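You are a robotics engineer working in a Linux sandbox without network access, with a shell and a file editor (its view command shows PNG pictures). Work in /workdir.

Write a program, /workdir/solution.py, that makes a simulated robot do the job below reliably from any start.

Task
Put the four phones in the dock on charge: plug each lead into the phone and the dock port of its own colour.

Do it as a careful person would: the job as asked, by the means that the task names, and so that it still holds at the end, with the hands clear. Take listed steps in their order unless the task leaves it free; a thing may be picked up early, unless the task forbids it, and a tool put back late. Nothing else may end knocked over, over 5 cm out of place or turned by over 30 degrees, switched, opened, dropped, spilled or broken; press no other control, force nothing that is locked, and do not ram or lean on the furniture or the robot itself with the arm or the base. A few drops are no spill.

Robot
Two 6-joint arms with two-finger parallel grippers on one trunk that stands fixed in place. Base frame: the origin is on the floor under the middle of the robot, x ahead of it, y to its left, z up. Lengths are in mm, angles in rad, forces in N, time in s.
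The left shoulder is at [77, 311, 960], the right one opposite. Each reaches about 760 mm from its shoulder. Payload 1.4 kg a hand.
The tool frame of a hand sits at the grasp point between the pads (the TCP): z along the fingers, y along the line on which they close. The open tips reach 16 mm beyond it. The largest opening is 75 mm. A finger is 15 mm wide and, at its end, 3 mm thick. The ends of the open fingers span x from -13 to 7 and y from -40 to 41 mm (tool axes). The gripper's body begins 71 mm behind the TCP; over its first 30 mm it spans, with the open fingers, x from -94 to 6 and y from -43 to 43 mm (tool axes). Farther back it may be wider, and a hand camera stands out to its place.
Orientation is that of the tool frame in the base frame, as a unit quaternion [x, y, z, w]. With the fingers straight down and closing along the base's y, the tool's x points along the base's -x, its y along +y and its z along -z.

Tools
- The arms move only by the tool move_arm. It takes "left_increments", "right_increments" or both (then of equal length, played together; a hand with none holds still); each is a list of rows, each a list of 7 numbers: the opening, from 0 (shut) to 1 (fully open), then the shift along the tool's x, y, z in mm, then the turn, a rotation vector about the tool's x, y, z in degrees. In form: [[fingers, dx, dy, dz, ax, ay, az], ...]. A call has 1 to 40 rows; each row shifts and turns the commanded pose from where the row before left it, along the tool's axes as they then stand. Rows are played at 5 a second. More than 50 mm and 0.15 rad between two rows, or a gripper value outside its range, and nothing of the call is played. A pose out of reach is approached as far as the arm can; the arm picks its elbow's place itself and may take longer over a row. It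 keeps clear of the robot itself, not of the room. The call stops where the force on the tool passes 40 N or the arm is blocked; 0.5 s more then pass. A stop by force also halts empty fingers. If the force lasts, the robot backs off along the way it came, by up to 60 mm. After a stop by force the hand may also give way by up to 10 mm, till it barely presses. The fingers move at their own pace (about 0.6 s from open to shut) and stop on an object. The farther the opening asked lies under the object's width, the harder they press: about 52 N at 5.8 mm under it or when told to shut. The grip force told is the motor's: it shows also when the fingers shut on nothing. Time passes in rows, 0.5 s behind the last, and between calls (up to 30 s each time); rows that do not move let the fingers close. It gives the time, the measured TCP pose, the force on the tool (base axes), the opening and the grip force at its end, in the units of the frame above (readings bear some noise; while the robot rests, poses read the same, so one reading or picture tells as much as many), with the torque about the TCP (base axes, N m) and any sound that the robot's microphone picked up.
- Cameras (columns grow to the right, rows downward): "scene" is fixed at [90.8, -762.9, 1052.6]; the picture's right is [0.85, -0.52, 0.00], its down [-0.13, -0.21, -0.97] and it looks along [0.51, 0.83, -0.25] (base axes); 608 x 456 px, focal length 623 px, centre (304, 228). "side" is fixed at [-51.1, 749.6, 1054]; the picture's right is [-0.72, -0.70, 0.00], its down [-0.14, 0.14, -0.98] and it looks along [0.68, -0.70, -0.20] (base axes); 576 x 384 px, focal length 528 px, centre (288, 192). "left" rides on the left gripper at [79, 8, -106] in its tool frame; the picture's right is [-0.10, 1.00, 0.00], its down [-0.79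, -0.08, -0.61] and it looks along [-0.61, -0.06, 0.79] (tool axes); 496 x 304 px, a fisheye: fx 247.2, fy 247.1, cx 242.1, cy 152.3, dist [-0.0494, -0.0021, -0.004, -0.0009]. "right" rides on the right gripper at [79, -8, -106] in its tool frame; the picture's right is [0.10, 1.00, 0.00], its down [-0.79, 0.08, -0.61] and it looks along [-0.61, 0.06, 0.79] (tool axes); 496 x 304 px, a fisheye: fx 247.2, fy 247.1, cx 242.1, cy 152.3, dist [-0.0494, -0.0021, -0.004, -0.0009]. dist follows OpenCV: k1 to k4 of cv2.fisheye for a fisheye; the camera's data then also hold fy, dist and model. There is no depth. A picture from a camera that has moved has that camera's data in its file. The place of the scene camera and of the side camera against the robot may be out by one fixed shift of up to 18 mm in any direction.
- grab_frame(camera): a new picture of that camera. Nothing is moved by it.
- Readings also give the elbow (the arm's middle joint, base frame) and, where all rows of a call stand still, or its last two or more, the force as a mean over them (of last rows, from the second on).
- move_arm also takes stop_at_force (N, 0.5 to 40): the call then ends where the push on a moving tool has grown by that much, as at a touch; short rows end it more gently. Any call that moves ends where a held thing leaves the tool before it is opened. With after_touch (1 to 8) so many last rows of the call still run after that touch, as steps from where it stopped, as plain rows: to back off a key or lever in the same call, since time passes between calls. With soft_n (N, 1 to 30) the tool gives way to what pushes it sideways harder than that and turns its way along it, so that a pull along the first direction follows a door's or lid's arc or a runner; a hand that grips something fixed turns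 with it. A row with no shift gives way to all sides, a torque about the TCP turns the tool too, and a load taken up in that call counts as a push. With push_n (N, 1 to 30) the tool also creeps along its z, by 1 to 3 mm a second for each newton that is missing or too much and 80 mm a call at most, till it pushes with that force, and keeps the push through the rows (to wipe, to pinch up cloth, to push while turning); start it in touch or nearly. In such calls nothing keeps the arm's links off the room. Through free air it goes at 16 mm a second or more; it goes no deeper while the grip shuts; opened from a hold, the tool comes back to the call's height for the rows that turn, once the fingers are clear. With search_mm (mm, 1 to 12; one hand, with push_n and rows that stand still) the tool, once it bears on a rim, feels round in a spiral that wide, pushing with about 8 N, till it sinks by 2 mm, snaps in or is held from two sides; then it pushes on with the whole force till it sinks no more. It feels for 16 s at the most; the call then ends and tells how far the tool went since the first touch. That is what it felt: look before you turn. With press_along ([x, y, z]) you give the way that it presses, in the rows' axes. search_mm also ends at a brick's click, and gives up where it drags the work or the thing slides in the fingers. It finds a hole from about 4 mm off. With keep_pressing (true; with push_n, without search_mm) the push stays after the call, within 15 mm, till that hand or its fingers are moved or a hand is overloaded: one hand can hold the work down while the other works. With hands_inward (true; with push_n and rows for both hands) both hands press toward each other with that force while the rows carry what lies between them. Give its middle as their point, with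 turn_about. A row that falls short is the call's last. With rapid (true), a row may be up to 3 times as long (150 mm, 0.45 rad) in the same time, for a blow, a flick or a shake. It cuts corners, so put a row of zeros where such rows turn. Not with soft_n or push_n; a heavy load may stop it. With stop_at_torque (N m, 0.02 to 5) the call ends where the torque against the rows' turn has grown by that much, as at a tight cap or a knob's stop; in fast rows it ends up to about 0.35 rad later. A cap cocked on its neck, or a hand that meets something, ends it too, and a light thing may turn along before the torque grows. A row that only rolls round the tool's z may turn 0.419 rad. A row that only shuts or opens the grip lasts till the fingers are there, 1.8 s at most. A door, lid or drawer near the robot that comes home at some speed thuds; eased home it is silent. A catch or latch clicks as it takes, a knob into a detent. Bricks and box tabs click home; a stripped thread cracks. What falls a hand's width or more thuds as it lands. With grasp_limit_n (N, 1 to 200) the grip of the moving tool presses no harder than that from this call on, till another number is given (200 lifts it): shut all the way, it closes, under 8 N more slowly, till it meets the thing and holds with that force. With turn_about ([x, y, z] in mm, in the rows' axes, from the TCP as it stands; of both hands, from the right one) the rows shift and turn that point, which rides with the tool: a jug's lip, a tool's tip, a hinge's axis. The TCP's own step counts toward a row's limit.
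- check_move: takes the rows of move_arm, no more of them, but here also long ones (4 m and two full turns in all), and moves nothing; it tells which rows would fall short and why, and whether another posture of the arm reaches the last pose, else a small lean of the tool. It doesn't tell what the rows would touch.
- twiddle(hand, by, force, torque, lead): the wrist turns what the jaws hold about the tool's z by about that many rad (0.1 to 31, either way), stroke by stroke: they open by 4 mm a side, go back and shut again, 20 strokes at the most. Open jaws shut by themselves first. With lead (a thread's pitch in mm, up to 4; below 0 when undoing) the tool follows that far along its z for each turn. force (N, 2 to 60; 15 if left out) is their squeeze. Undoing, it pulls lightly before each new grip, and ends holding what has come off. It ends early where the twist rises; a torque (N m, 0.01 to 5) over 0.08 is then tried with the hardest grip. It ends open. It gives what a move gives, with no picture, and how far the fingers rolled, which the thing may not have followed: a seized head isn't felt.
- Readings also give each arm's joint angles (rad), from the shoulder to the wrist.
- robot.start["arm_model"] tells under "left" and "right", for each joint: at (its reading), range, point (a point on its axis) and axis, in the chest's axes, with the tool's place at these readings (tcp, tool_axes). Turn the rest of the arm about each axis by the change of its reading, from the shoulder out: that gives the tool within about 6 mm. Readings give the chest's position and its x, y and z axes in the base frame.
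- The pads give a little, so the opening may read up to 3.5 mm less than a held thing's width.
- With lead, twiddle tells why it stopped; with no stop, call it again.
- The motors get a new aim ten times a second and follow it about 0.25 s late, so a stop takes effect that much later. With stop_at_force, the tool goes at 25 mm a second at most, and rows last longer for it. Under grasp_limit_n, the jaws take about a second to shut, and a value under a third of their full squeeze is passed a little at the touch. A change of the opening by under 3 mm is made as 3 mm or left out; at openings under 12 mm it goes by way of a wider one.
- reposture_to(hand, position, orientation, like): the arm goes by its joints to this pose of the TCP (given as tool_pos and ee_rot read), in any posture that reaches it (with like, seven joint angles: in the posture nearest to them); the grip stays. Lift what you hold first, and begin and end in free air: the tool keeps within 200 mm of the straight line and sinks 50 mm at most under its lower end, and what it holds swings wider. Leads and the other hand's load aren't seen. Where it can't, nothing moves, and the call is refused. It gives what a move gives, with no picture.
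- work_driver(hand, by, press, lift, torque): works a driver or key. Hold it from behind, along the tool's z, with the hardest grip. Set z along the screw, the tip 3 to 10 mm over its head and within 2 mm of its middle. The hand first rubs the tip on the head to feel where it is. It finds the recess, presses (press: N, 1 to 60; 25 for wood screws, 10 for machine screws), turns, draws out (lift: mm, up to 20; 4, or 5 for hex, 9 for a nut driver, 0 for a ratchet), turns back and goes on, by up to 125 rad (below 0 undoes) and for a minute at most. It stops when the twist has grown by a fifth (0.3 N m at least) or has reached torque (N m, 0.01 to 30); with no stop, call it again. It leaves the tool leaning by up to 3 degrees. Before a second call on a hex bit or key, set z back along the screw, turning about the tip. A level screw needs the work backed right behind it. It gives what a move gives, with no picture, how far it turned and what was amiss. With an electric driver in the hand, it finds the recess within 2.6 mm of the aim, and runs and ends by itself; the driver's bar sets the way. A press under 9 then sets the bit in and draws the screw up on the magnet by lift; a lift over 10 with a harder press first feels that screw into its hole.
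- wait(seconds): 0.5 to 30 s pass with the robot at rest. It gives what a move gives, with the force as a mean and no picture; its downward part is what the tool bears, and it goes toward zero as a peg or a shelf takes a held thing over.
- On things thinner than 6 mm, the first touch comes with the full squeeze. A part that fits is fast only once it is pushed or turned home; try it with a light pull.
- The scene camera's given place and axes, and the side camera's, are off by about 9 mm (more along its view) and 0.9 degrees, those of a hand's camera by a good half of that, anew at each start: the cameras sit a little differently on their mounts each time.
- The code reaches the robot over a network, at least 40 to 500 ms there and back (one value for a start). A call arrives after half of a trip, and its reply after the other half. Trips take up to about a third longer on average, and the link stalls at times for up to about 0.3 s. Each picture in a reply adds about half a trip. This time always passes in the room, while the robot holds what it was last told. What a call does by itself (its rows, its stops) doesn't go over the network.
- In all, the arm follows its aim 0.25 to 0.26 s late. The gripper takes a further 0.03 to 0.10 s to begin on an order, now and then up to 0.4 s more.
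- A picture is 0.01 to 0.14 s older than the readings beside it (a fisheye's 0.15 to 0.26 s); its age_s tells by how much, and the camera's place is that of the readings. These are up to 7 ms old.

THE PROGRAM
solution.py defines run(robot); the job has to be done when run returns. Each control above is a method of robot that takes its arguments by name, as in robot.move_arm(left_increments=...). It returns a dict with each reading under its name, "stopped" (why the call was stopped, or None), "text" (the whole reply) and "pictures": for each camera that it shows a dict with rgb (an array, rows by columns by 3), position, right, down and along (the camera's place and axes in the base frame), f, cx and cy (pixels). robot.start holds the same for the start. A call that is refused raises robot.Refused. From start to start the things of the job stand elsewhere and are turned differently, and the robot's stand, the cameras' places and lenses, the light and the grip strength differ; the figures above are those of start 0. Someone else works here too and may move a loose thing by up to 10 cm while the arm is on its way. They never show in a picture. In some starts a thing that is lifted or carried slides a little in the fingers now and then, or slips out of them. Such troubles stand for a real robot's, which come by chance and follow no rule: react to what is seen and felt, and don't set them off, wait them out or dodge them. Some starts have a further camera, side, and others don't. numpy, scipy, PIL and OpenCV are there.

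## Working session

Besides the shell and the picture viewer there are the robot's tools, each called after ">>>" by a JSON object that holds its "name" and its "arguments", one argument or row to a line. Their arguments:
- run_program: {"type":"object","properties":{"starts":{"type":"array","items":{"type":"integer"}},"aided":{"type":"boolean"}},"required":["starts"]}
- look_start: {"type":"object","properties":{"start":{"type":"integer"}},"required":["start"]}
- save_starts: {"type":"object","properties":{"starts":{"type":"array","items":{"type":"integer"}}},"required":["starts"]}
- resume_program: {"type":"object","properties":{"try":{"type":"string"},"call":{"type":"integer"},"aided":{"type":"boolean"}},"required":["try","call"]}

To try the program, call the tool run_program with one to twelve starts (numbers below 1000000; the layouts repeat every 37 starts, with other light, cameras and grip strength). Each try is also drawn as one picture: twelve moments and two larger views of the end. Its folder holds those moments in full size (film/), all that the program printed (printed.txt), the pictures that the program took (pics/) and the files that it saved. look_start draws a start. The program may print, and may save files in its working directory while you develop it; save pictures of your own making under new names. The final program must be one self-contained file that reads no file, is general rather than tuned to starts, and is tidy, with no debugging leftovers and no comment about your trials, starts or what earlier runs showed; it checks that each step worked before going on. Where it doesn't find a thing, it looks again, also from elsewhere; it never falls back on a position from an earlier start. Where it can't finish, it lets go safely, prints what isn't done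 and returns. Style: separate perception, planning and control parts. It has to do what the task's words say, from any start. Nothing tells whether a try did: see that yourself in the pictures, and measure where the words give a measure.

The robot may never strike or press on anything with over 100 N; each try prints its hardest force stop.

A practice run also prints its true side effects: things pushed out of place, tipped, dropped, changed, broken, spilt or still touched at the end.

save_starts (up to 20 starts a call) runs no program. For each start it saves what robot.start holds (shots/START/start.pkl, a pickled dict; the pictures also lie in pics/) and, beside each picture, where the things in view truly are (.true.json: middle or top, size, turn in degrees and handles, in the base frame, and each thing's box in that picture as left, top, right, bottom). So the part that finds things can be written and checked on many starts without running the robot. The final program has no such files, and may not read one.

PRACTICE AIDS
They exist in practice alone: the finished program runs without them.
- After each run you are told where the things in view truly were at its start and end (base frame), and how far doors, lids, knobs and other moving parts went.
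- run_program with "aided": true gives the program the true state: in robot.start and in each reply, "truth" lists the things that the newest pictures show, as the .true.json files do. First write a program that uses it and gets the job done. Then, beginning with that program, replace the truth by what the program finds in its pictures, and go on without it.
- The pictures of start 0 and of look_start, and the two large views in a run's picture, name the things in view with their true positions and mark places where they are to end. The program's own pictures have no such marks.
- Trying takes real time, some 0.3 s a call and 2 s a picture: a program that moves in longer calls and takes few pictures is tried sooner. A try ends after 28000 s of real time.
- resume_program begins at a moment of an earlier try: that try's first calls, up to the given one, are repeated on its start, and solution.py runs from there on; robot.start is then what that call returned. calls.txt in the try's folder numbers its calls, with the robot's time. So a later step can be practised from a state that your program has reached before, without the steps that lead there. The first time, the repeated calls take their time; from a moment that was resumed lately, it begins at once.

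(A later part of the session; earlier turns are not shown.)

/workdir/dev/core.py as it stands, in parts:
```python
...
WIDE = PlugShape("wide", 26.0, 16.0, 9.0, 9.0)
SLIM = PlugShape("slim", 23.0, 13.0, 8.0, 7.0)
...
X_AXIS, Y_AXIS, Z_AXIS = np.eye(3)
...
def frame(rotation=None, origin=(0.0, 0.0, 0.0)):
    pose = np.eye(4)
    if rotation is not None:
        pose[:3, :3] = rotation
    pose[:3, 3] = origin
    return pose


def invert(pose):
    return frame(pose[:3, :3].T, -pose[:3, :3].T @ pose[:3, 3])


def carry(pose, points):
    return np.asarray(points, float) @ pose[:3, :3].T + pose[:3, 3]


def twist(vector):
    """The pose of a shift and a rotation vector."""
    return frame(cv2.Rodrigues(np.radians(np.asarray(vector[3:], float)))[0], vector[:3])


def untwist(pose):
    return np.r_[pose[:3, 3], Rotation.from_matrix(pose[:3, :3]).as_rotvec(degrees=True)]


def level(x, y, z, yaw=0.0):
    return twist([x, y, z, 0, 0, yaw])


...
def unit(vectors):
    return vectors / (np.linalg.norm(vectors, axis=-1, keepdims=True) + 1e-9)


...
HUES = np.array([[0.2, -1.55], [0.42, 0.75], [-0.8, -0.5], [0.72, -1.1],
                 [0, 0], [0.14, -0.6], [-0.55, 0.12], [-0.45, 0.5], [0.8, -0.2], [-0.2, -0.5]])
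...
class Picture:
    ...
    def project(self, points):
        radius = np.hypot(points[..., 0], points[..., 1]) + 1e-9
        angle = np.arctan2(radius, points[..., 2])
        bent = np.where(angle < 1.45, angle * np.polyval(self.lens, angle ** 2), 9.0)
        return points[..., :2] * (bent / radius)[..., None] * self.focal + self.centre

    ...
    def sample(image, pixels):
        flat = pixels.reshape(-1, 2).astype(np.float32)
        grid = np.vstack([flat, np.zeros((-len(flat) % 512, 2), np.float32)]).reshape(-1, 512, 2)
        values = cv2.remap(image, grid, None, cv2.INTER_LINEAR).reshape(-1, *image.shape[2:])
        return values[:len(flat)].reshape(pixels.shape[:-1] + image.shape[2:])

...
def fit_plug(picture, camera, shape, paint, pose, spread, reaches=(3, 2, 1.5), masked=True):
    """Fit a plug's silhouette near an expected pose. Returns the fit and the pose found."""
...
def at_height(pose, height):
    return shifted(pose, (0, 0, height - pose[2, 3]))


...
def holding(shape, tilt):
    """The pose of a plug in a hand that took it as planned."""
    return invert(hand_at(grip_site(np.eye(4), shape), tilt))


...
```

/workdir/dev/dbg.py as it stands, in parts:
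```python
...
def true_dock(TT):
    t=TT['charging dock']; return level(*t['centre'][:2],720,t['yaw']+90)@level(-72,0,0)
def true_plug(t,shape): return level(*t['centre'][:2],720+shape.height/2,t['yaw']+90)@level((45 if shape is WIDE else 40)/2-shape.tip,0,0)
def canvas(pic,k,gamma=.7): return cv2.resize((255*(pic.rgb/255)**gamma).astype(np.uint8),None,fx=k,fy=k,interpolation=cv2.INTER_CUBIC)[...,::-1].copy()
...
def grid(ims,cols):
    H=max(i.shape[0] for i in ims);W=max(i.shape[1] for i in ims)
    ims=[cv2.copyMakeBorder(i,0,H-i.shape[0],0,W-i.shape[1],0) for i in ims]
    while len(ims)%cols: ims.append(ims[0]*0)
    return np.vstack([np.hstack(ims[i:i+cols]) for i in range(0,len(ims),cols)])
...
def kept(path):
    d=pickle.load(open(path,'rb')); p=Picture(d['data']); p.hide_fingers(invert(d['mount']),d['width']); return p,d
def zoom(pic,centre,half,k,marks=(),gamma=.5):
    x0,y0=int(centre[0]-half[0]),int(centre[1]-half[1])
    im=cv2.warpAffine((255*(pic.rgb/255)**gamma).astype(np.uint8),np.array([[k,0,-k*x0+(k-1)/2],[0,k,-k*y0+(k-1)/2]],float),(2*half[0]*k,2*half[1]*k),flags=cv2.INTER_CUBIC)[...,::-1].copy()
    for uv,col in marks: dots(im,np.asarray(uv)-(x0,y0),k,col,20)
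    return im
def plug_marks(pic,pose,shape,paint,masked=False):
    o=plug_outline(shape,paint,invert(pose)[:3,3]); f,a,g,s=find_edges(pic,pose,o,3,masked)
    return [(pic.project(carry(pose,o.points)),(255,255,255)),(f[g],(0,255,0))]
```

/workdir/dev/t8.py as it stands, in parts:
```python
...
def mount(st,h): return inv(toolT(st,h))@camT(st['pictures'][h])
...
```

View /workdir/v/w1.png

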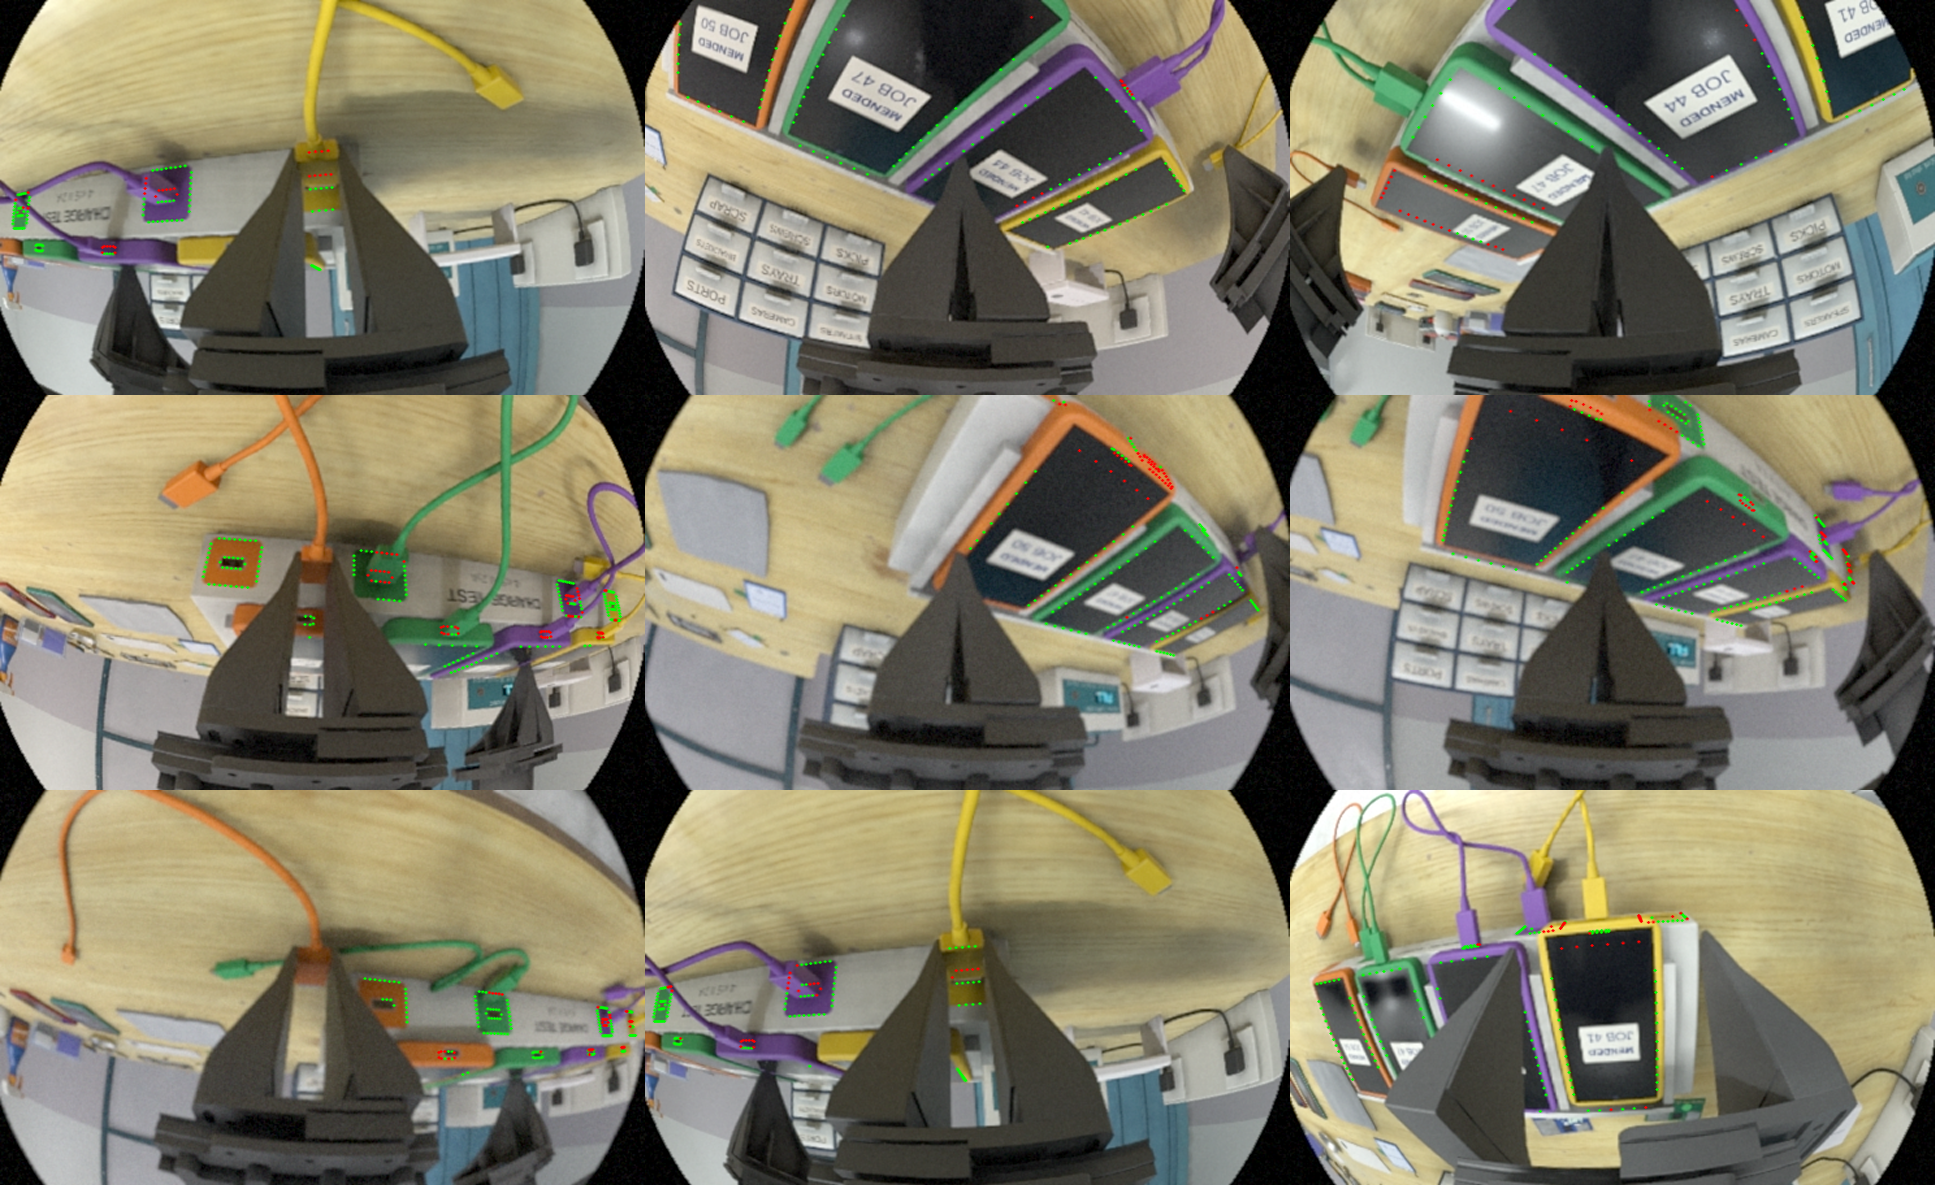

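```bash
cd /workdir; cat > dev/w2.py <<'EOF'
from dbg import *
import re
ims=[]
for s in (10,1,3):
    held=None; first=False
    for l in open(f'/workdir/runs/018_start{s}/out.txt'):
        m=re.match(r'(\d+) picked (\w+) w \S+ \[(.*?)\]',l)
        if m: shape=WIDE if m[2]=='wide' else SLIM; held=holding(shape,30)@twist(np.array(m[3].split(),float)); first=True
        m=re.match(r'\s+(\d+) in hand (\[.*?\])',l)
        if m and first:
            first=False
            p,d=kept(glob.glob(f'/workdir/runs/018_start{s}/{int(m[1]):03d}_*.pkl')[0])
            T=invert(d['mount'])@held
            L,W,H=shape.length,shape.width/2,shape.height/2
            pts=[[x,y,z] for x,z in((-L+.3,-H+.3),(-L+.3,H-.3),(-.3,H-.3),(shape.tip,2)) for y in(-W,W)]
            c=p.project(carry(T,[-L/2,0,0]))
            im=zoom(p,c,(26,34),6,[(p.project(carry(T,pts)),(255,255,255))])
            cv2.putText(im,f's{s} {m[1]} {m[2]}',(3,14),0,.5,(0,0,255),2); ims.append(im)
cv2.imwrite('/workdir/v/w2.png',grid(ims,5))
EOF
cd dev; python w2.py
```

```text
(no output)
```

View /workdir/v/w2.png

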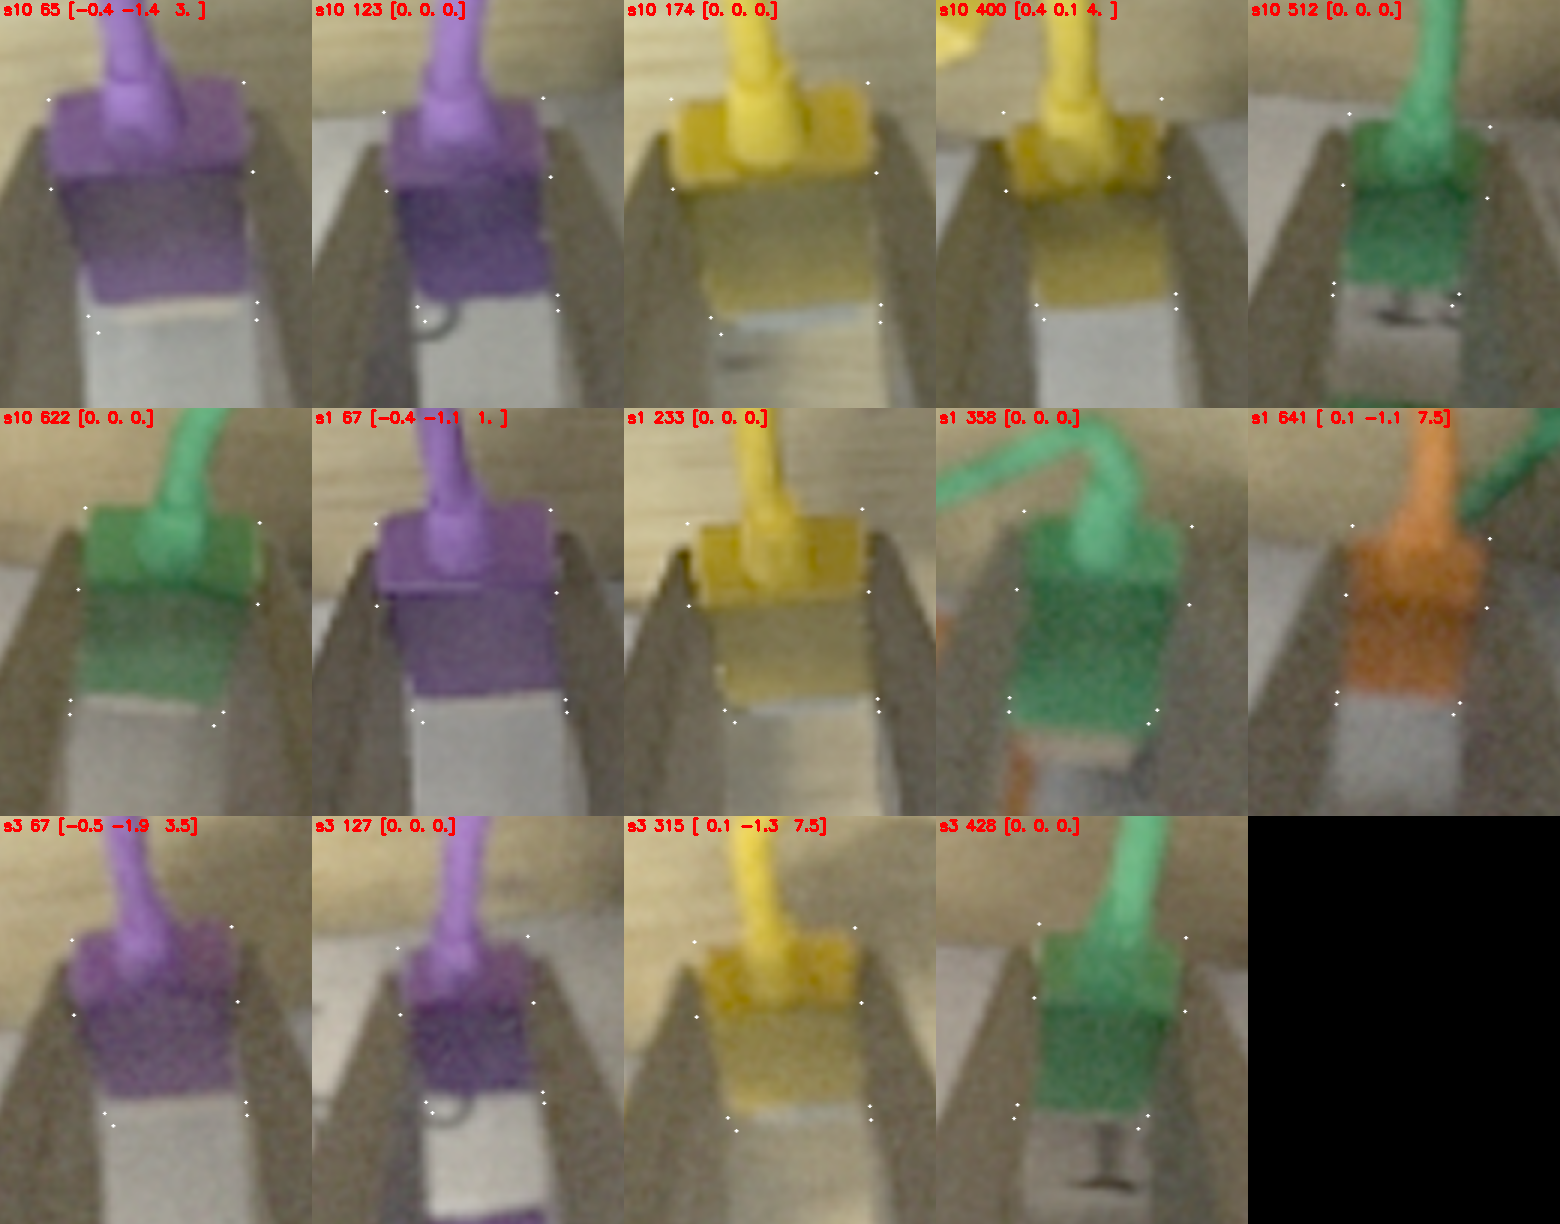

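```bash
cd /workdir; cat > dev/w3.py <<'EOF'
from dbg import *
import re
import matplotlib; matplotlib.use('Agg')
EOF
python dev/w3.py 2>&1 | tail -1; cat > dev/w3.py <<'EOF'
from dbg import *
import re
def cases(runs):
  for run in runs:
    held=None; pend=None
    for l in open(f'{run}/out.txt'):
        m=re.match(r'(\d+) picked (\w+) w \S+ \[(.*?)\]',l)
        if m: shape=WIDE if m[2]=='wide' else SLIM; held=holding(shape,30)@twist(np.array(m[3].split(),float))
        m=re.match(r'== connect (\d)',l)
        if m: slot=int(m[1])
        m=re.match(r'\s+(\d+) in hand \[(.*?)\]',l)
        if m: pend=(int(m[1]),np.array(m[2].split(),float))
        m=re.match(r'\s+(\d+) lined up \[(.*?)\].*array\(\[(.*?)\]\), (\S+), (\S+)\)',l)
        if m and pend:
            tip=np.array(m[2].split(),float); c=np.array(m[3].replace(',',' ').split(),float); tilt=float(m[5])
            p,d=kept(glob.glob(f'{run}/{pend[0]:03d}_*.pkl')[0]); _,d2=kept(glob.glob(f'{run}/{int(m[1]):03d}_*.pkl')[0])
            half=22.5 if shape is WIDE else 20
            true=twist([*c,0,90-tilt,0])@level(half-shape.tip,0,0)
            dev=invert(d2['hand']@held)@true
            yield run,pend[0],p,d,shape,slot,held,dev,pend[1]
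            pend=None
def top_face(picture,mount,shape,paint,held):
    eye = carry(invert(held), mount[:3, 3])
    middle = frame(origin=(-shape.length / 2, 0, 0))
    across = unit(np.cross(eye - middle[:3, 3], Y_AXIS))
    out=[]
    s=np.arange(-8,8.01,.1)
    for x,img in ((-shape.length+.3,np.log(picture.rgb.max(2)+5)),(-.3,picture.hue@unit(HUES[paint]).astype(np.float32))):
        pts=np.array([[x,y,shape.height/2-.3] for y in np.linspace(-.33,.33,9)*shape.width])[None]+s[:,None,None]*across
        prof=picture.sample(img,picture.project(carry(invert(mount)@held,pts))).mean(1)
        g=gaussian_filter1d(prof,4,order=1)*10*np.sign(across[2])
        k=g.argmin(); out+=[s[k]*np.sign(across[2]),g[k]]
    return out,across
if __name__=='__main__':
  for run,n,p,d,shape,slot,held,dev,old in cases(sorted(glob.glob('/workdir/runs/018_*'))):
    o,ac=top_face(p,d['mount'],shape,slot,held); ac=ac*np.sign(ac[2])
    tr=[(carry(dev,q)-q)@ac for q in (np.array([-shape.length,0,shape.height/2]),np.array([0,0,shape.height/2]))]
    print(run[-7:],n,shape.name,slot,'rear %.1f (%.2f) front %.1f (%.2f)'%tuple(o),'| true rear %.1f front %.1f'%tuple(tr),'pitch %.0f'%untwist(dev)[4],'tip',carry(dev,[shape.tip,0,0]).round(1)-[shape.tip,0,0],'| est pitch %.1f'%np.degrees((o[0]-o[2])/shape.length/ac[2]),'old',old[2])
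EOF
cd dev; python w3.py
```

```text
ModuleNotFoundError: No module named 'matplotlib'
_start1 67 wide 1 rear -0.9 (-0.26) front -1.2 (-0.34) | true rear -0.9 front -0.6 pitch -1 tip [ 0.2  0.3 -0.7] | est pitch 0.7 old 1.0
_start1 233 wide 0 rear 0.2 (-0.23) front -0.8 (-0.30) | true rear -0.6 front -0.6 pitch 0 tip [ 1.4 -1.3 -1.3] | est pitch 2.4 old 0.0
_start1 358 wide 2 rear -1.5 (-0.26) front 2.6 (-0.36) | true rear -3.3 front 2.5 pitch -15 tip [ 3.6 -0.3  3.9] | est pitch -10.1 old 0.0
_start1 641 slim 3 rear -0.2 (-0.19) front -0.9 (-0.40) | true rear -0.9 front -0.4 pitch -1 tip [ 4.3  0.2 -2.3] | est pitch 1.9 old 7.5
_start1 664 slim 3 rear -0.2 (-0.20) front -0.6 (-0.36) | true rear 0.2 front 0.4 pitch -0 tip [ 4.9 -0.  -2. ] | est pitch 1.1 old 4.5
start10 65 wide 1 rear -0.8 (-0.31) front -1.2 (-0.36) | true rear -0.3 front -0.3 pitch 0 tip [ 1.8 -0.5 -1.3] | est pitch 1.0 old 3.0
start10 123 slim 1 rear -0.1 (-0.23) front -0.5 (-0.43) | true rear -1.2 front -0.5 pitch -2 tip [ 1.3  0.1 -1. ] | est pitch 1.1 old 0.0
start10 174 wide 0 rear -0.3 (-0.35) front -0.6 (-0.38) | true rear 0.8 front 1.2 pitch -1 tip [2.4 0.4 0.3] | est pitch 0.7 old 0.0
start10 186 wide 0 rear -0.2 (-0.44) front -0.6 (-0.38) | true rear 0.5 front 0.6 pitch -0 tip [ 1.7 -0.1 -0.2] | est pitch 1.0 old 0.0
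start10 201 wide 0 rear 0.3 (-0.25) front -1.8 (-0.30) | true rear 0.4 front -0.9 pitch 3 tip [ 1.9  0.1 -2.7] | est pitch 5.2 old 7.0
start10 400 slim 0 rear 0.1 (-0.34) front 0.2 (-0.50) | true rear 0.1 front 0.6 pitch -1 tip [ 2.6 -0.6 -0.5] | est pitch -0.3 old 4.0
start10 429 slim 0 rear -0.3 (-0.25) front 3.4 (-0.49) | true rear 0.0 front 4.1 pitch -12 tip [1.9 0.2 5.6] | est pitch -10.4 old -5.5
start10 452 slim 0 rear -0.4 (-0.31) front 3.3 (-0.58) | true rear 0.1 front 4.2 pitch -12 tip [ 2.4 -0.5  5.5] | est pitch -10.4 old -6.5
start10 512 slim 2 rear -1.0 (-0.22) front -0.5 (-0.45) | true rear -0.0 front 1.1 pitch -3 tip [ 3.  -0.1  0.3] | est pitch -1.4 old 0.0
start10 543 slim 2 rear -1.4 (-0.23) front 3.1 (-0.36) | true rear -1.2 front 3.1 pitch -13 tip [1.4 0.1 4.9] | est pitch -12.5 old -8.0
start10 569 slim 2 rear -1.4 (-0.26) front 3.2 (-0.47) | true rear -1.3 front 3.1 pitch -13 tip [ 1.1 -0.   5. ] | est pitch -12.8 old -8.0
start10 622 wide 2 rear -1.4 (-0.23) front -1.2 (-0.33) | true rear -0.5 front -0.2 pitch -1 tip [ 0.3 -0.6 -0.2] | est pitch -0.5 old 0.0
_start3 67 wide 1 rear -2.6 (-0.13) front -1.7 (-0.26) | true rear -0.6 front -1.7 pitch 3 tip [ 0.9 -1.1 -2.8] | est pitch -2.2 old 3.5
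_start3 127 slim 1 rear -0.9 (-0.26) front -0.8 (-0.32) | true rear -1.1 front 0.7 pitch -5 tip [ 2.  -0.6  0.6] | est pitch -0.3 old 0.0
_start3 155 slim 1 rear -1.4 (-0.26) front 2.5 (-0.28) | true rear -2.0 front 2.6 pitch -14 tip [ 1.2 -0.4  4.5] | est pitch -10.8 old -6.0
_start3 175 slim 1 rear -1.0 (-0.23) front 2.7 (-0.31) | true rear -1.3 front 3.1 pitch -13 tip [ 2.  -1.   4.5] | est pitch -10.2 old -6.0
_start3 315 wide 0 rear -0.8 (-0.14) front -1.1 (-0.27) | true rear -0.8 front -2.2 pitch 3 tip [ 1.4 -0.7 -3.8] | est pitch 0.7 old 7.5
_start3 428 slim 2 rear 0.2 (-0.25) front 0.0 (-0.39) | true rear -0.1 front 0.3 pitch -1 tip [ 2.  -0.5 -0.5] | est pitch 0.6 old 0.0
```

```bash
cd /workdir; sed 's/array//g' runs/018_start3/out.txt | grep -A14 "433 lined" | cut -c1-170;  sed 's/array//g' runs/018_start3/out.txt | grep -A8 "183 lined\|77 lined" | cut -c1-170; cat > dev/w4.py <<'EOF'
from dbg import *
for s in (3,1,10):
    last=None
    for f in sorted(glob.glob(f'/workdir/runs/018_start{s}/[0-9]*_*t.pkl'),key=lambda f:int(f.split('/')[-1].split('_')[0])):
        T=pickle.load(open(f,'rb'))['truth']
        st=[(n[:6],T[n]['centre'][:2],T[n]['yaw']) for n in ('charging dock','yellow phone','purple phone','green phone','orange phone') if n in T]
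        if last is None or max(np.abs(np.subtract(a[1],b[1])).max() for a,b in zip(st,last))>1.5: print(s,f.split('/')[-1],st); last=st
EOF
cd dev; python w4.py | cut -c1-220
```

```text
   433 lined up [-3.   0.4  0.5  0.4  0.1  0.2] (222, 0.79) [-0.8  0.3 -1.1] (([-21., -41.,  51.]), 1, 91)
       435 tip [ 4.2  1.5  2.3 -0.4 -1.2  0.1] F [-1.7  2.6 -1.3] (([-14., -40.,  52.]), 0, 92)
       437 tip [ 4.3  1.4  3.  -0.  -0.4 -0.2] F [-13.   -1.6  -1.1] (([-14., -41.,  53.]), 0, 92)
       439 tip [ 4.3  1.2  1.  -0.   0.3  0.2] F [-13.8   4.6  -2.1] (([-14., -41.,  52.]), 0, 91)
       441 tip [ 4.3  1.1  0.7 -0.   0.4  0.2] F [-20.3  -0.2  -2.2] (([-14., -41.,  51.]), 0, 91)
       443 tip [ 4.3  0.8  1.4 -0.1  0.3 -0. ] F [-18.2   4.9  -1.4] (([-14., -41.,  52.]), 0, 91)
       445 tip [ 4.3  0.6  1.5 -0.5 -0.2 -0.3] F [-21.    5.1  -1.1] (([-14., -41.,  52.]), 0, 91)
   !! 446 stopped in row 14 (left hand): the force on the tool passed its limit at 40 N (the readings are from after the stop); the commanded pose is now the measured one
446 TROUBLE in push_in the right arm was held up
   454 touch [-32.6 -50.    3.6   1.9 -27.9  -2.7] aim [-32.9 -50.4] [-1.7 -3.6  8.2]
456 put down [-32.9 -50.4   0.    1.7 -27.9  -2.5]
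-- recover
     look 465 left [-34. 108. 160.  -3.  -5.  -1.] [ 5.4  8.9 -1.5  0.5  0.3  2.9] (218, 0.67)
     look 470 right [  29. -276.  156.   -1.   -2.    1.] [ 9.2  1.4 -2.  -0.2  1.9  0.1] (96, 0.69)
   470 plugs green [('slim', ([ -48., -100.,    4.,  -57.]), 0.72)]
   77 lined up [-2.   0.1  0.3  0.  -0.2  0.2] (168, 0.88) [-0.9  1.6 -0.4] (([-23.,  81.,  22.]), 1, 91)
       79 tip [-1.1 -0.7  0.   0.   0.1  0.3] F [-3.2  1.  -1.4] (([-22.,  81.,  22.]), 1, 91)
       81 tip [ 0.8 -0.4 -0.  -0.  -0.2  0.3] F [-3.3  1.1 -5.2] (([-20.,  81.,  22.]), 1, 91)
       83 tip [ 1.8 -0.1 -0.   0.3  0.1 -0.1] F [-8.9 -1.2 -7.7] (([-19.,  81.,  22.]), 1, 91)
       85 tip [ 3.  -0.1  0.1  0.3  0.3  0. ] F [-10.5  -0.3  -6.6] (([-18.,  81.,  22.]), 1, 90)
       86 heard: snap
   87 pushed True [-7.5  2.1 11.5] (([-14.,  82.,  22.]), 1, 88)
     look 96 left [ -6.  80. 112.   1.  16.  -0.] [-4.1 -1.2  2.3  0.4  0.8 -0.2] (123, 0.85)
96 seated wide purple -2.0 [0.83, 0.74, 0.29] {'wide': (([-14.,  82.,  22.]), 0, 89), 'slim': (([-46., 143.,   4.]), 61, 90)}
--
   183 lined up [-2.6 -0.   0.1 -0.2  0.1 -0.3] (251, 0.87) [-3.2  0.9  3.1] (([-21.,  40.,  48.]), 0, 97)
       185 tip [-0.4  0.2  0.2  0.1  0.3  0.3] F [-8.9  1.3  6.5] (([-19.,  40.,  48.]), 1, 97)
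       187 tip [1.1 0.5 0.3 0.3 0.4 0. ] F [-8.9 -0.3  1.8] (([-18.,  41.,  48.]), 1, 97)
       189 tip [1.8 0.8 0.4 0.3 0.6 0. ] F [-14.3  -0.4   4. ] (([-17.,  41.,  49.]), 1, 97)
       191 tip [2.  0.8 0.4 0.1 0.5 0.1] F [-16.9  -1.3   3.3] (([-17.,  41.,  49.]), 0, 97)
       192 heard: snap
   193 pushed True [-3.3  1.2  9.7] (([-14.,  42.,  49.]), 0, 97)
202 seated slim purple 0.7 [0.79, 0.36, 0.3] {'wide': (([-14.,  81.,  22.]), 2, 90), 'slim': (([-14.,  42.,  50.]), 0, 95)}
== connect 0 t 200
3 005_left.pkl [('chargi', [444.0, 122.0], -93.0), ('yellow', [447.0, 245.0], -93.0), ('purple', [443.0, 163.0], -93.0), ('green ', [439.0, 81.0], -93.0), ('orange', [435.0, -1.0], -93.0)]
3 158_left.pkl [('chargi', [445.0, 122.0], -93.0), ('yellow', [447.0, 245.0], -93.0), ('purple', [440.0, 163.0], -92.0), ('green ', [439.0, 81.0], -93.0), ('orange', [435.0, -1.0], -92.0)]
3 162_left.pkl [('chargi', [445.0, 122.0], -93.0), ('yellow', [447.0, 245.0], -93.0), ('purple', [443.0, 163.0], -92.0), ('green ', [439.0, 81.0], -93.0), ('orange', [435.0, -1.0], -92.0)]
3 364_left.pkl [('chargi', [445.0, 122.0], -93.0), ('yellow', [447.0, 245.0], -93.0), ('purple', [444.0, 164.0], -93.0), ('green ', [431.0, 81.0], -92.0), ('orange', [435.0, -1.0], -92.0)]
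3 433_right.pkl [('chargi', [445.0, 122.0], -93.0), ('yellow', [447.0, 245.0], -93.0), ('purple', [444.0, 164.0], -93.0), ('green ', [434.0, 81.0], -92.0), ('orange', [435.0, -1.0], -92.0)]
3 435_right.pkl [('chargi', [445.0, 122.0], -93.0), ('yellow', [447.0, 245.0], -93.0), ('purple', [444.0, 164.0], -93.0), ('green ', [440.0, 82.0], -93.0), ('orange', [435.0, -1.0], -92.0)]
3 445_right.pkl [('chargi', [447.0, 122.0], -92.0), ('yellow', [448.0, 245.0], -92.0), ('purple', [445.0, 164.0], -92.0), ('green ', [442.0, 81.0], -92.0), ('orange', [435.0, -1.0], -92.0)]
3 465_left.pkl [('chargi', [456.0, 120.0], -90.0), ('yellow', [451.0, 242.0], -90.0), ('purple', [451.0, 162.0], -90.0), ('green ', [453.0, 79.0], -90.0), ('orange', [448.0, -3.0], -90.0)]
1 005_left.pkl [('chargi', [545.0, 74.0], -87.0), ('yellow', [536.0, 197.0], -87.0), ('purple', [540.0, 115.0], -87.0), ('green ', [543.0, 33.0], -87.0)]
1 273_left.pkl [('chargi', [545.0, 74.0], -88.0), ('yellow', [536.0, 196.0], -88.0), ('purple', [540.0, 115.0], -88.0), ('green ', [537.0, 32.0], -86.0), ('orange', [537.0, -50.0], -86.0)]
1 363_right.pkl [('chargi', [543.0, 75.0], -88.0), ('yellow', [536.0, 198.0], -88.0), ('purple', [539.0, 116.0], -89.0), ('green ', [539.0, 34.0], -89.0), ('orange', [535.0, -49.0], -87.0)]
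1 412_left.pkl [('chargi', [543.0, 75.0], -88.0), ('yellow', [536.0, 197.0], -88.0), ('purple', [539.0, 116.0], -89.0), ('green ', [541.0, 33.0], -88.0), ('orange', [536.0, -49.0], -88.0)]
1 602_left.pkl [('chargi', [543.0, 75.0], -88.0), ('yellow', [536.0, 197.0], -88.0), ('purple', [535.0, 116.0], -88.0), ('green ', [541.0, 33.0], -88.0), ('orange', [536.0, -49.0], -88.0)]
1 646_right.pkl [('chargi', [543.0, 75.0], -88.0), ('yellow', [536.0, 197.0], -88.0), ('purple', [535.0, 116.0], -88.0), ('green ', [541.0, 33.0], -88.0), ('orange', [543.0, -48.0], -89.0)]
1 664_right.pkl [('chargi', [543.0, 75.0], -88.0), ('yellow', [536.0, 197.0], -88.0), ('purple', [535.0, 116.0], -88.0), ('green ', [541.0, 33.0], -88.0), ('orange', [530.0, -49.0], -87.0)]
1 669_right.pkl [('chargi', [543.0, 75.0], -88.0), ('yellow', [536.0, 197.0], -88.0), ('purple', [535.0, 116.0], -88.0), ('green ', [541.0, 33.0], -88.0), ('orange', [540.0, -48.0], -89.0)]
1 674_right.pkl [('chargi', [543.0, 75.0], -88.0), ('yellow', [536.0, 197.0], -88.0), ('purple', [535.0, 116.0], -88.0), ('green ', [541.0, 33.0], -88.0), ('orange', [544.0, -49.0], -88.0)]
10 005_left.pkl [('chargi', [500.0, -3.0], -88.0), ('yellow', [493.0, 120.0], -88.0), ('purple', [496.0, 38.0], -88.0), ('green ', [498.0, -44.0], -88.0), ('orange', [501.0, -126.0], -88.0)]
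10 234_left.pkl [('chargi', [500.0, -3.0], -88.0), ('yellow', [493.0, 120.0], -88.0), ('purple', [496.0, 39.0], -88.0), ('green ', [491.0, -45.0], -88.0), ('orange', [500.0, -127.0], -88.0)]
10 517_right.pkl [('chargi', [500.0, -3.0], -88.0), ('yellow', [494.0, 120.0], -88.0), ('purple', [496.0, 39.0], -88.0), ('green ', [498.0, -45.0], -88.0), ('orange', [499.0, -127.0], -88.0)]
10 548_right.pkl [('chargi', [501.0, -3.0], -88.0), ('yellow', [494.0, 120.0], -88.0), ('purple', [496.0, 39.0], -88.0), ('green ', [496.0, -43.0], -89.0), ('orange', [499.0, -127.0], -88.0)]
10 556_right.pkl [('chargi', [501.0, -3.0], -88.0), ('yellow', [494.0, 120.0], -88.0), ('purple', [496.0, 39.0], -88.0), ('green ', [499.0, -44.0], -88.0), ('orange', [499.0, -127.0], -88.0)]
10 649_right.pkl [('chargi', [501.0, -3.0], -88.0), ('yellow', [492.0, 121.0], -88.0), ('purple', [496.0, 39.0], -88.0), ('green ', [499.0, -44.0], -88.0), ('orange', [500.0, -127.0], -88.0)]
10 787_left.pkl [('chargi', [501.0, -3.0], -88.0), ('yellow', [490.0, 121.0], -88.0), ('purple', [496.0, 39.0], -88.0), ('green ', [499.0, -44.0], -88.0), ('orange', [500.0, -127.0], -88.0)]
10 830_left.pkl [('chargi', [501.0, -3.0], -88.0), ('yellow', [488.0, 121.0], -88.0), ('purple', [496.0, 39.0], -88.0), ('green ', [499.0, -44.0], -88.0), ('orange', [500.0, -127.0], -88.0)]
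10 884_left.pkl [('chargi', [501.0, -3.0], -88.0), ('yellow', [486.0, 121.0], -88.0), ('purple', [496.0, 39.0], -88.0), ('green ', [499.0, -44.0], -88.0), ('orange', [500.0, -127.0], -88.0)]
```

```bash
cd /workdir; sed 's/array//g' runs/018_start1/out.txt | awk '$1>=125 && $1<=210 || $1>=404&&$1<=430 || $1>=497&&$1<=575' | grep -v " look" | cut -c1-150 | head -70;  cat > dev/shots.py <<'EOF'
from dbg import *
run,out,cols,k=sys.argv[1],sys.argv[2],int(sys.argv[3]),float(sys.argv[4])
ims=[]
for n in sys.argv[5:]:
    r=run
    if ':' in n: r,n=n.split(':'); r=run.split('_start')[0]+'_start'+r
    f=sorted(glob.glob(f'/workdir/runs/{r}/[0-9]*_*t.pkl'),key=lambda f:abs(int(f.split('/')[-1].split('_')[0])-int(n)+.1))[0]
    p,d=kept(f); im=canvas(p,k); cv2.putText(im,r[4:]+' '+f.split('/')[-1][:-4],(3,16),0,.55,(0,0,255),2); ims.append(im)
cv2.imwrite('/workdir/v/'+out,grid(ims,cols))
EOF
cd dev; python shots.py 018_start1 w5.png 3 1.1 130 158 199 426 512 535 347 358 314
```

```text
   134 plugs purple [('slim', ([-26.,  45.,   4., -19.]), 0.62)]
   135 grip slim (30, np.float64(22.0))
   137 plugs purple []
   141 plugs purple [('slim', ([-25.,  44.,   4., -17.]), 0.64)]
   142 grip slim (30, np.float64(27.0))
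   144 plugs purple []
   148 plugs purple [('slim', ([-27.,  43.,   4., -27.]), 0.57)]
   149 grip slim (30, np.float64(22.0))
   151 plugs purple [('slim', ([-21.,  45.,   3., -15.]), 0.55)]
   152 grip slim (30, np.float64(22.0))
   157 touch [-41.7  50.6  -0.2 -14.9 -29.7   0.2] aim [-41.4  50.5] [-9.  3. 16.]
158 TROUBLE in pick_up the plug is not between the fingers
   169 plugs purple [('slim', ([-26.,  45.,   4., -18.]), 0.75)]
   170 grip slim (30, np.float64(22.0))
   172 plugs purple []
   176 plugs purple [('slim', ([-26.,  44.,   4., -18.]), 0.6)]
   177 grip slim (30, np.float64(27.0))
   179 plugs purple []
   183 plugs purple [('slim', ([-27.,  43.,   4., -27.]), 0.5)]
   184 grip slim (30, np.float64(22.0))
   186 plugs purple []
   190 plugs purple []
   193 plugs purple []
   196 plugs purple []
   199 plugs purple []
   202 plugs purple []
   205 plugs purple []
   208 plugs purple []
   417 plugs green [('slim', ([  16., -264.,    4.,  -65.]), 0.79)]
   418 grip slim (30, np.float64(27.0))
   420 plugs green [('slim', ([  19., -269.,    4.,  -63.]), 0.9)]
   421 grip slim (30, np.float64(27.0))
   425 touch [   9.2 -250.6    3.   -62.5  -29.9   -0.2] aim [   8.9 -250.4] [-3.7 -0.4  4.6]
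426 TROUBLE in pick_up the plug is not between the fingers
   500 plugs orange [('wide', ([  48., -370.,    4.,  -38.]), 0.89), ('slim', ([  22., -404.,    3.,  -42.]), 0.92)]
   501 grip wide (30, np.float64(30.0))
   503 plugs orange [('wide', ([  49., -372.,    3.,  -38.]), 0.9), ('slim', ([  21., -406.,    4.,  -44.]), 0.8)]
   504 grip wide (30, np.float64(30.0))
   511 touch [  29.  -357.3    1.1  -38.4  -30.1   -0.1] aim [  29.4 -356.9] [-0.1  0.8  7. ]
512 TROUBLE in pick_up the plug is not between the fingers
   523 plugs orange [('wide', ([  48., -370.,    4.,  -37.]), 0.9), ('slim', ([  21., -404.,    4.,  -41.]), 0.89)]
   524 grip wide (30, np.float64(30.0))
   526 plugs orange [('wide', ([  49., -372.,    3.,  -39.]), 0.89), ('slim', ([  22., -407.,    3.,  -43.]), 0.62)]
   527 grip wide (30, np.float64(30.0))
   534 touch [  29.4 -357.2    1.4  -39.   -29.8    0.1] aim [  29.6 -357. ] [-3.9 -1.1  5.5]
535 TROUBLE in pick_up the plug is not between the fingers
   546 plugs orange [('wide', ([  48., -370.,    4.,  -37.]), 0.86), ('slim', ([  21., -404.,    3.,  -42.]), 0.92)]
   547 grip wide (30, np.float64(30.0))
   549 plugs orange [('wide', ([  48., -373.,    3.,  -39.]), 0.95), ('slim', ([  21., -407.,    3.,  -44.]), 0.6)]
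   550 grip wide (30, np.float64(30.0))
   557 touch [  28.7 -357.8    1.2  -39.1  -30.2   -0.2] aim [  29.3 -357.4] [0.2 1.  7.6]
   564 touch [  27.8 -355.1    1.3  -37.1  -30.2    0. ] aim [  26.4 -355.1] [-5.1  0.3  5.8]
   571 touch [  26.3 -353.3    1.3  -36.1  -30.3    0.1] aim [  25.3 -353. ] [-0.9 -0.4  6.8]
573 picked wide w 14.8 [-1.4  0.  -0.1 -0.1  0.3  0. ] [0.57, 0.66, 0.71]
   574 carry [([  41., -368.,   22.]), ([  41., -368.,   22.]), ([ -23., -250.,   22.]), ([ -23., -205.,   22.]), ([ -23., -205.,   22.])]
```

View /workdir/v/w5.png

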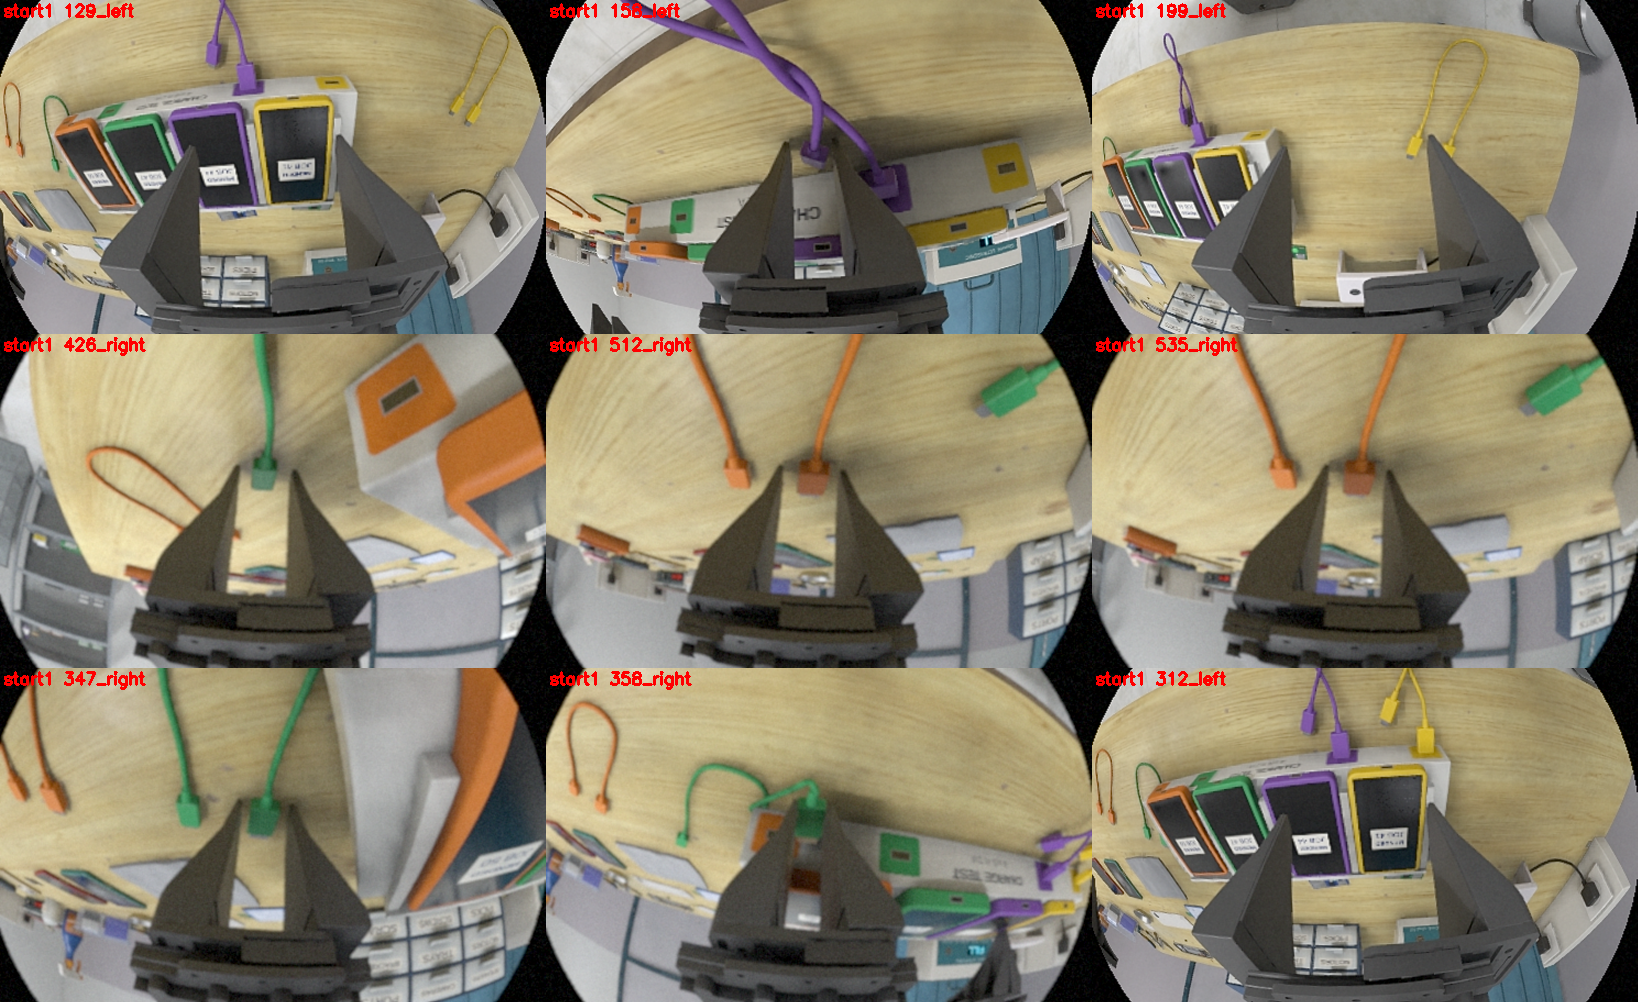

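```bash
cd /workdir; sed 's/array//g' runs/018_start3/out.txt | awk '$1>=203 && $1<=207 || $1>=272&&$1<=290 || $1=="check"' | cut -c1-190 | head -14; cat > dev/w6.py <<'EOF'
from dbg import *
import re
def touches(runs):
  for run in runs:
    for l in open(f'{run}/out.txt'):
        l=l.replace('array','')
        m=re.match(r'== connect (\d)',l)
        if m: slot=int(m[1])
        m=re.match(r'\s+\d+ plugs \w+ (.*)',l)
        if m: P={a:np.array(b.split(','),float) for a,b in re.findall(r"'(\w+)', \(\[(.*?)\]",m[1])}
        m=re.match(r'\s+\d+ grip (\w+) \(',l)
        if m: shape=WIDE if m[1]=='wide' else SLIM; pl=P.get(m[1]); fresh=True
        m=re.match(r'\s+(\d+) touch',l)
        if m and fresh and pl is not None:
            fresh=False
            f=glob.glob(f'{run}/{int(m[1])+1:03d}_*t.pkl')
            if f: yield (run,int(m[1])+1,*kept(f[0]),shape,slot,level(*pl))
if __name__=='__main__':
  ims=[];R=[]
  for run,n,p,d,shape,slot,pose in touches(sorted(glob.glob('/workdir/runs/018_*'))):
    cam=d['hand']@d['mount']; o=[]
    for dz in (0,-.9,-1.8):
        fit,q=fit_plug(p,cam,shape,slot,at_height(pose,d['hand'][2,3]+shape.height/2+dz),[4,4,.3,1,1,4],(5,3,2,1.5))
        o+=[fit.share,fit.values[0]]
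        if dz==-.9 and fit.share<.6:
            ims.append(zoom(p,p.project(carry(fit.pose,[-shape.length/2,0,0])),(26,28),5,plug_marks(p,fit.pose,shape,slot,True)))
    R.append(o)
  R=np.array(R); print(len(R),np.percentile(R,[10,25,50,75,90],axis=0))
  cv2.imwrite('/workdir/v/w6.png',grid(ims[:18],6))
EOF
cd dev; python w6.py
```

```text
   205 plugs yellow [('wide', ([ 48., 354.,   4.,  17.]), 0.76), ('slim', ([ 58., 312.,   3.,  14.]), 0.78)]
   205 grip wide None
   205 grip slim None
206 plan pull (([ -3.9, 339.8,   0. ,  11.8]), np.float64(50.0))
   281 plugs yellow [('wide', ([ 39., 375.,   3.,   5.]), 0.74), ('slim', ([ 37., 316.,   3., -17.]), 0.79)]
   281 grip wide None
   282 grip slim (30, np.float64(27.0))
   284 plugs yellow [('wide', ([ 40., 373.,   3.,   2.]), 0.94), ('slim', ([ 39., 314.,   1., -22.]), 0.73)]
   285 grip wide (30, np.float64(30.0))
   287 plugs yellow [('wide', ([ 42., 373.,   2.,   1.]), 0.91), ('slim', ([ 39., 314.,   2., -22.]), 0.87)]
   288 grip wide (30, np.float64(30.0))
45 [[ 0.   -5.42  0.01 -4.72  0.01 -3.04]
 [ 0.29 -4.33  0.42 -3.24  0.57 -1.67]
 [ 0.61 -3.31  0.77 -2.01  0.83 -0.79]
 [ 0.74  0.    0.89 -0.47  0.94  0.  ]
 [ 0.85  0.09  0.91  0.    0.97  0.23]]
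```

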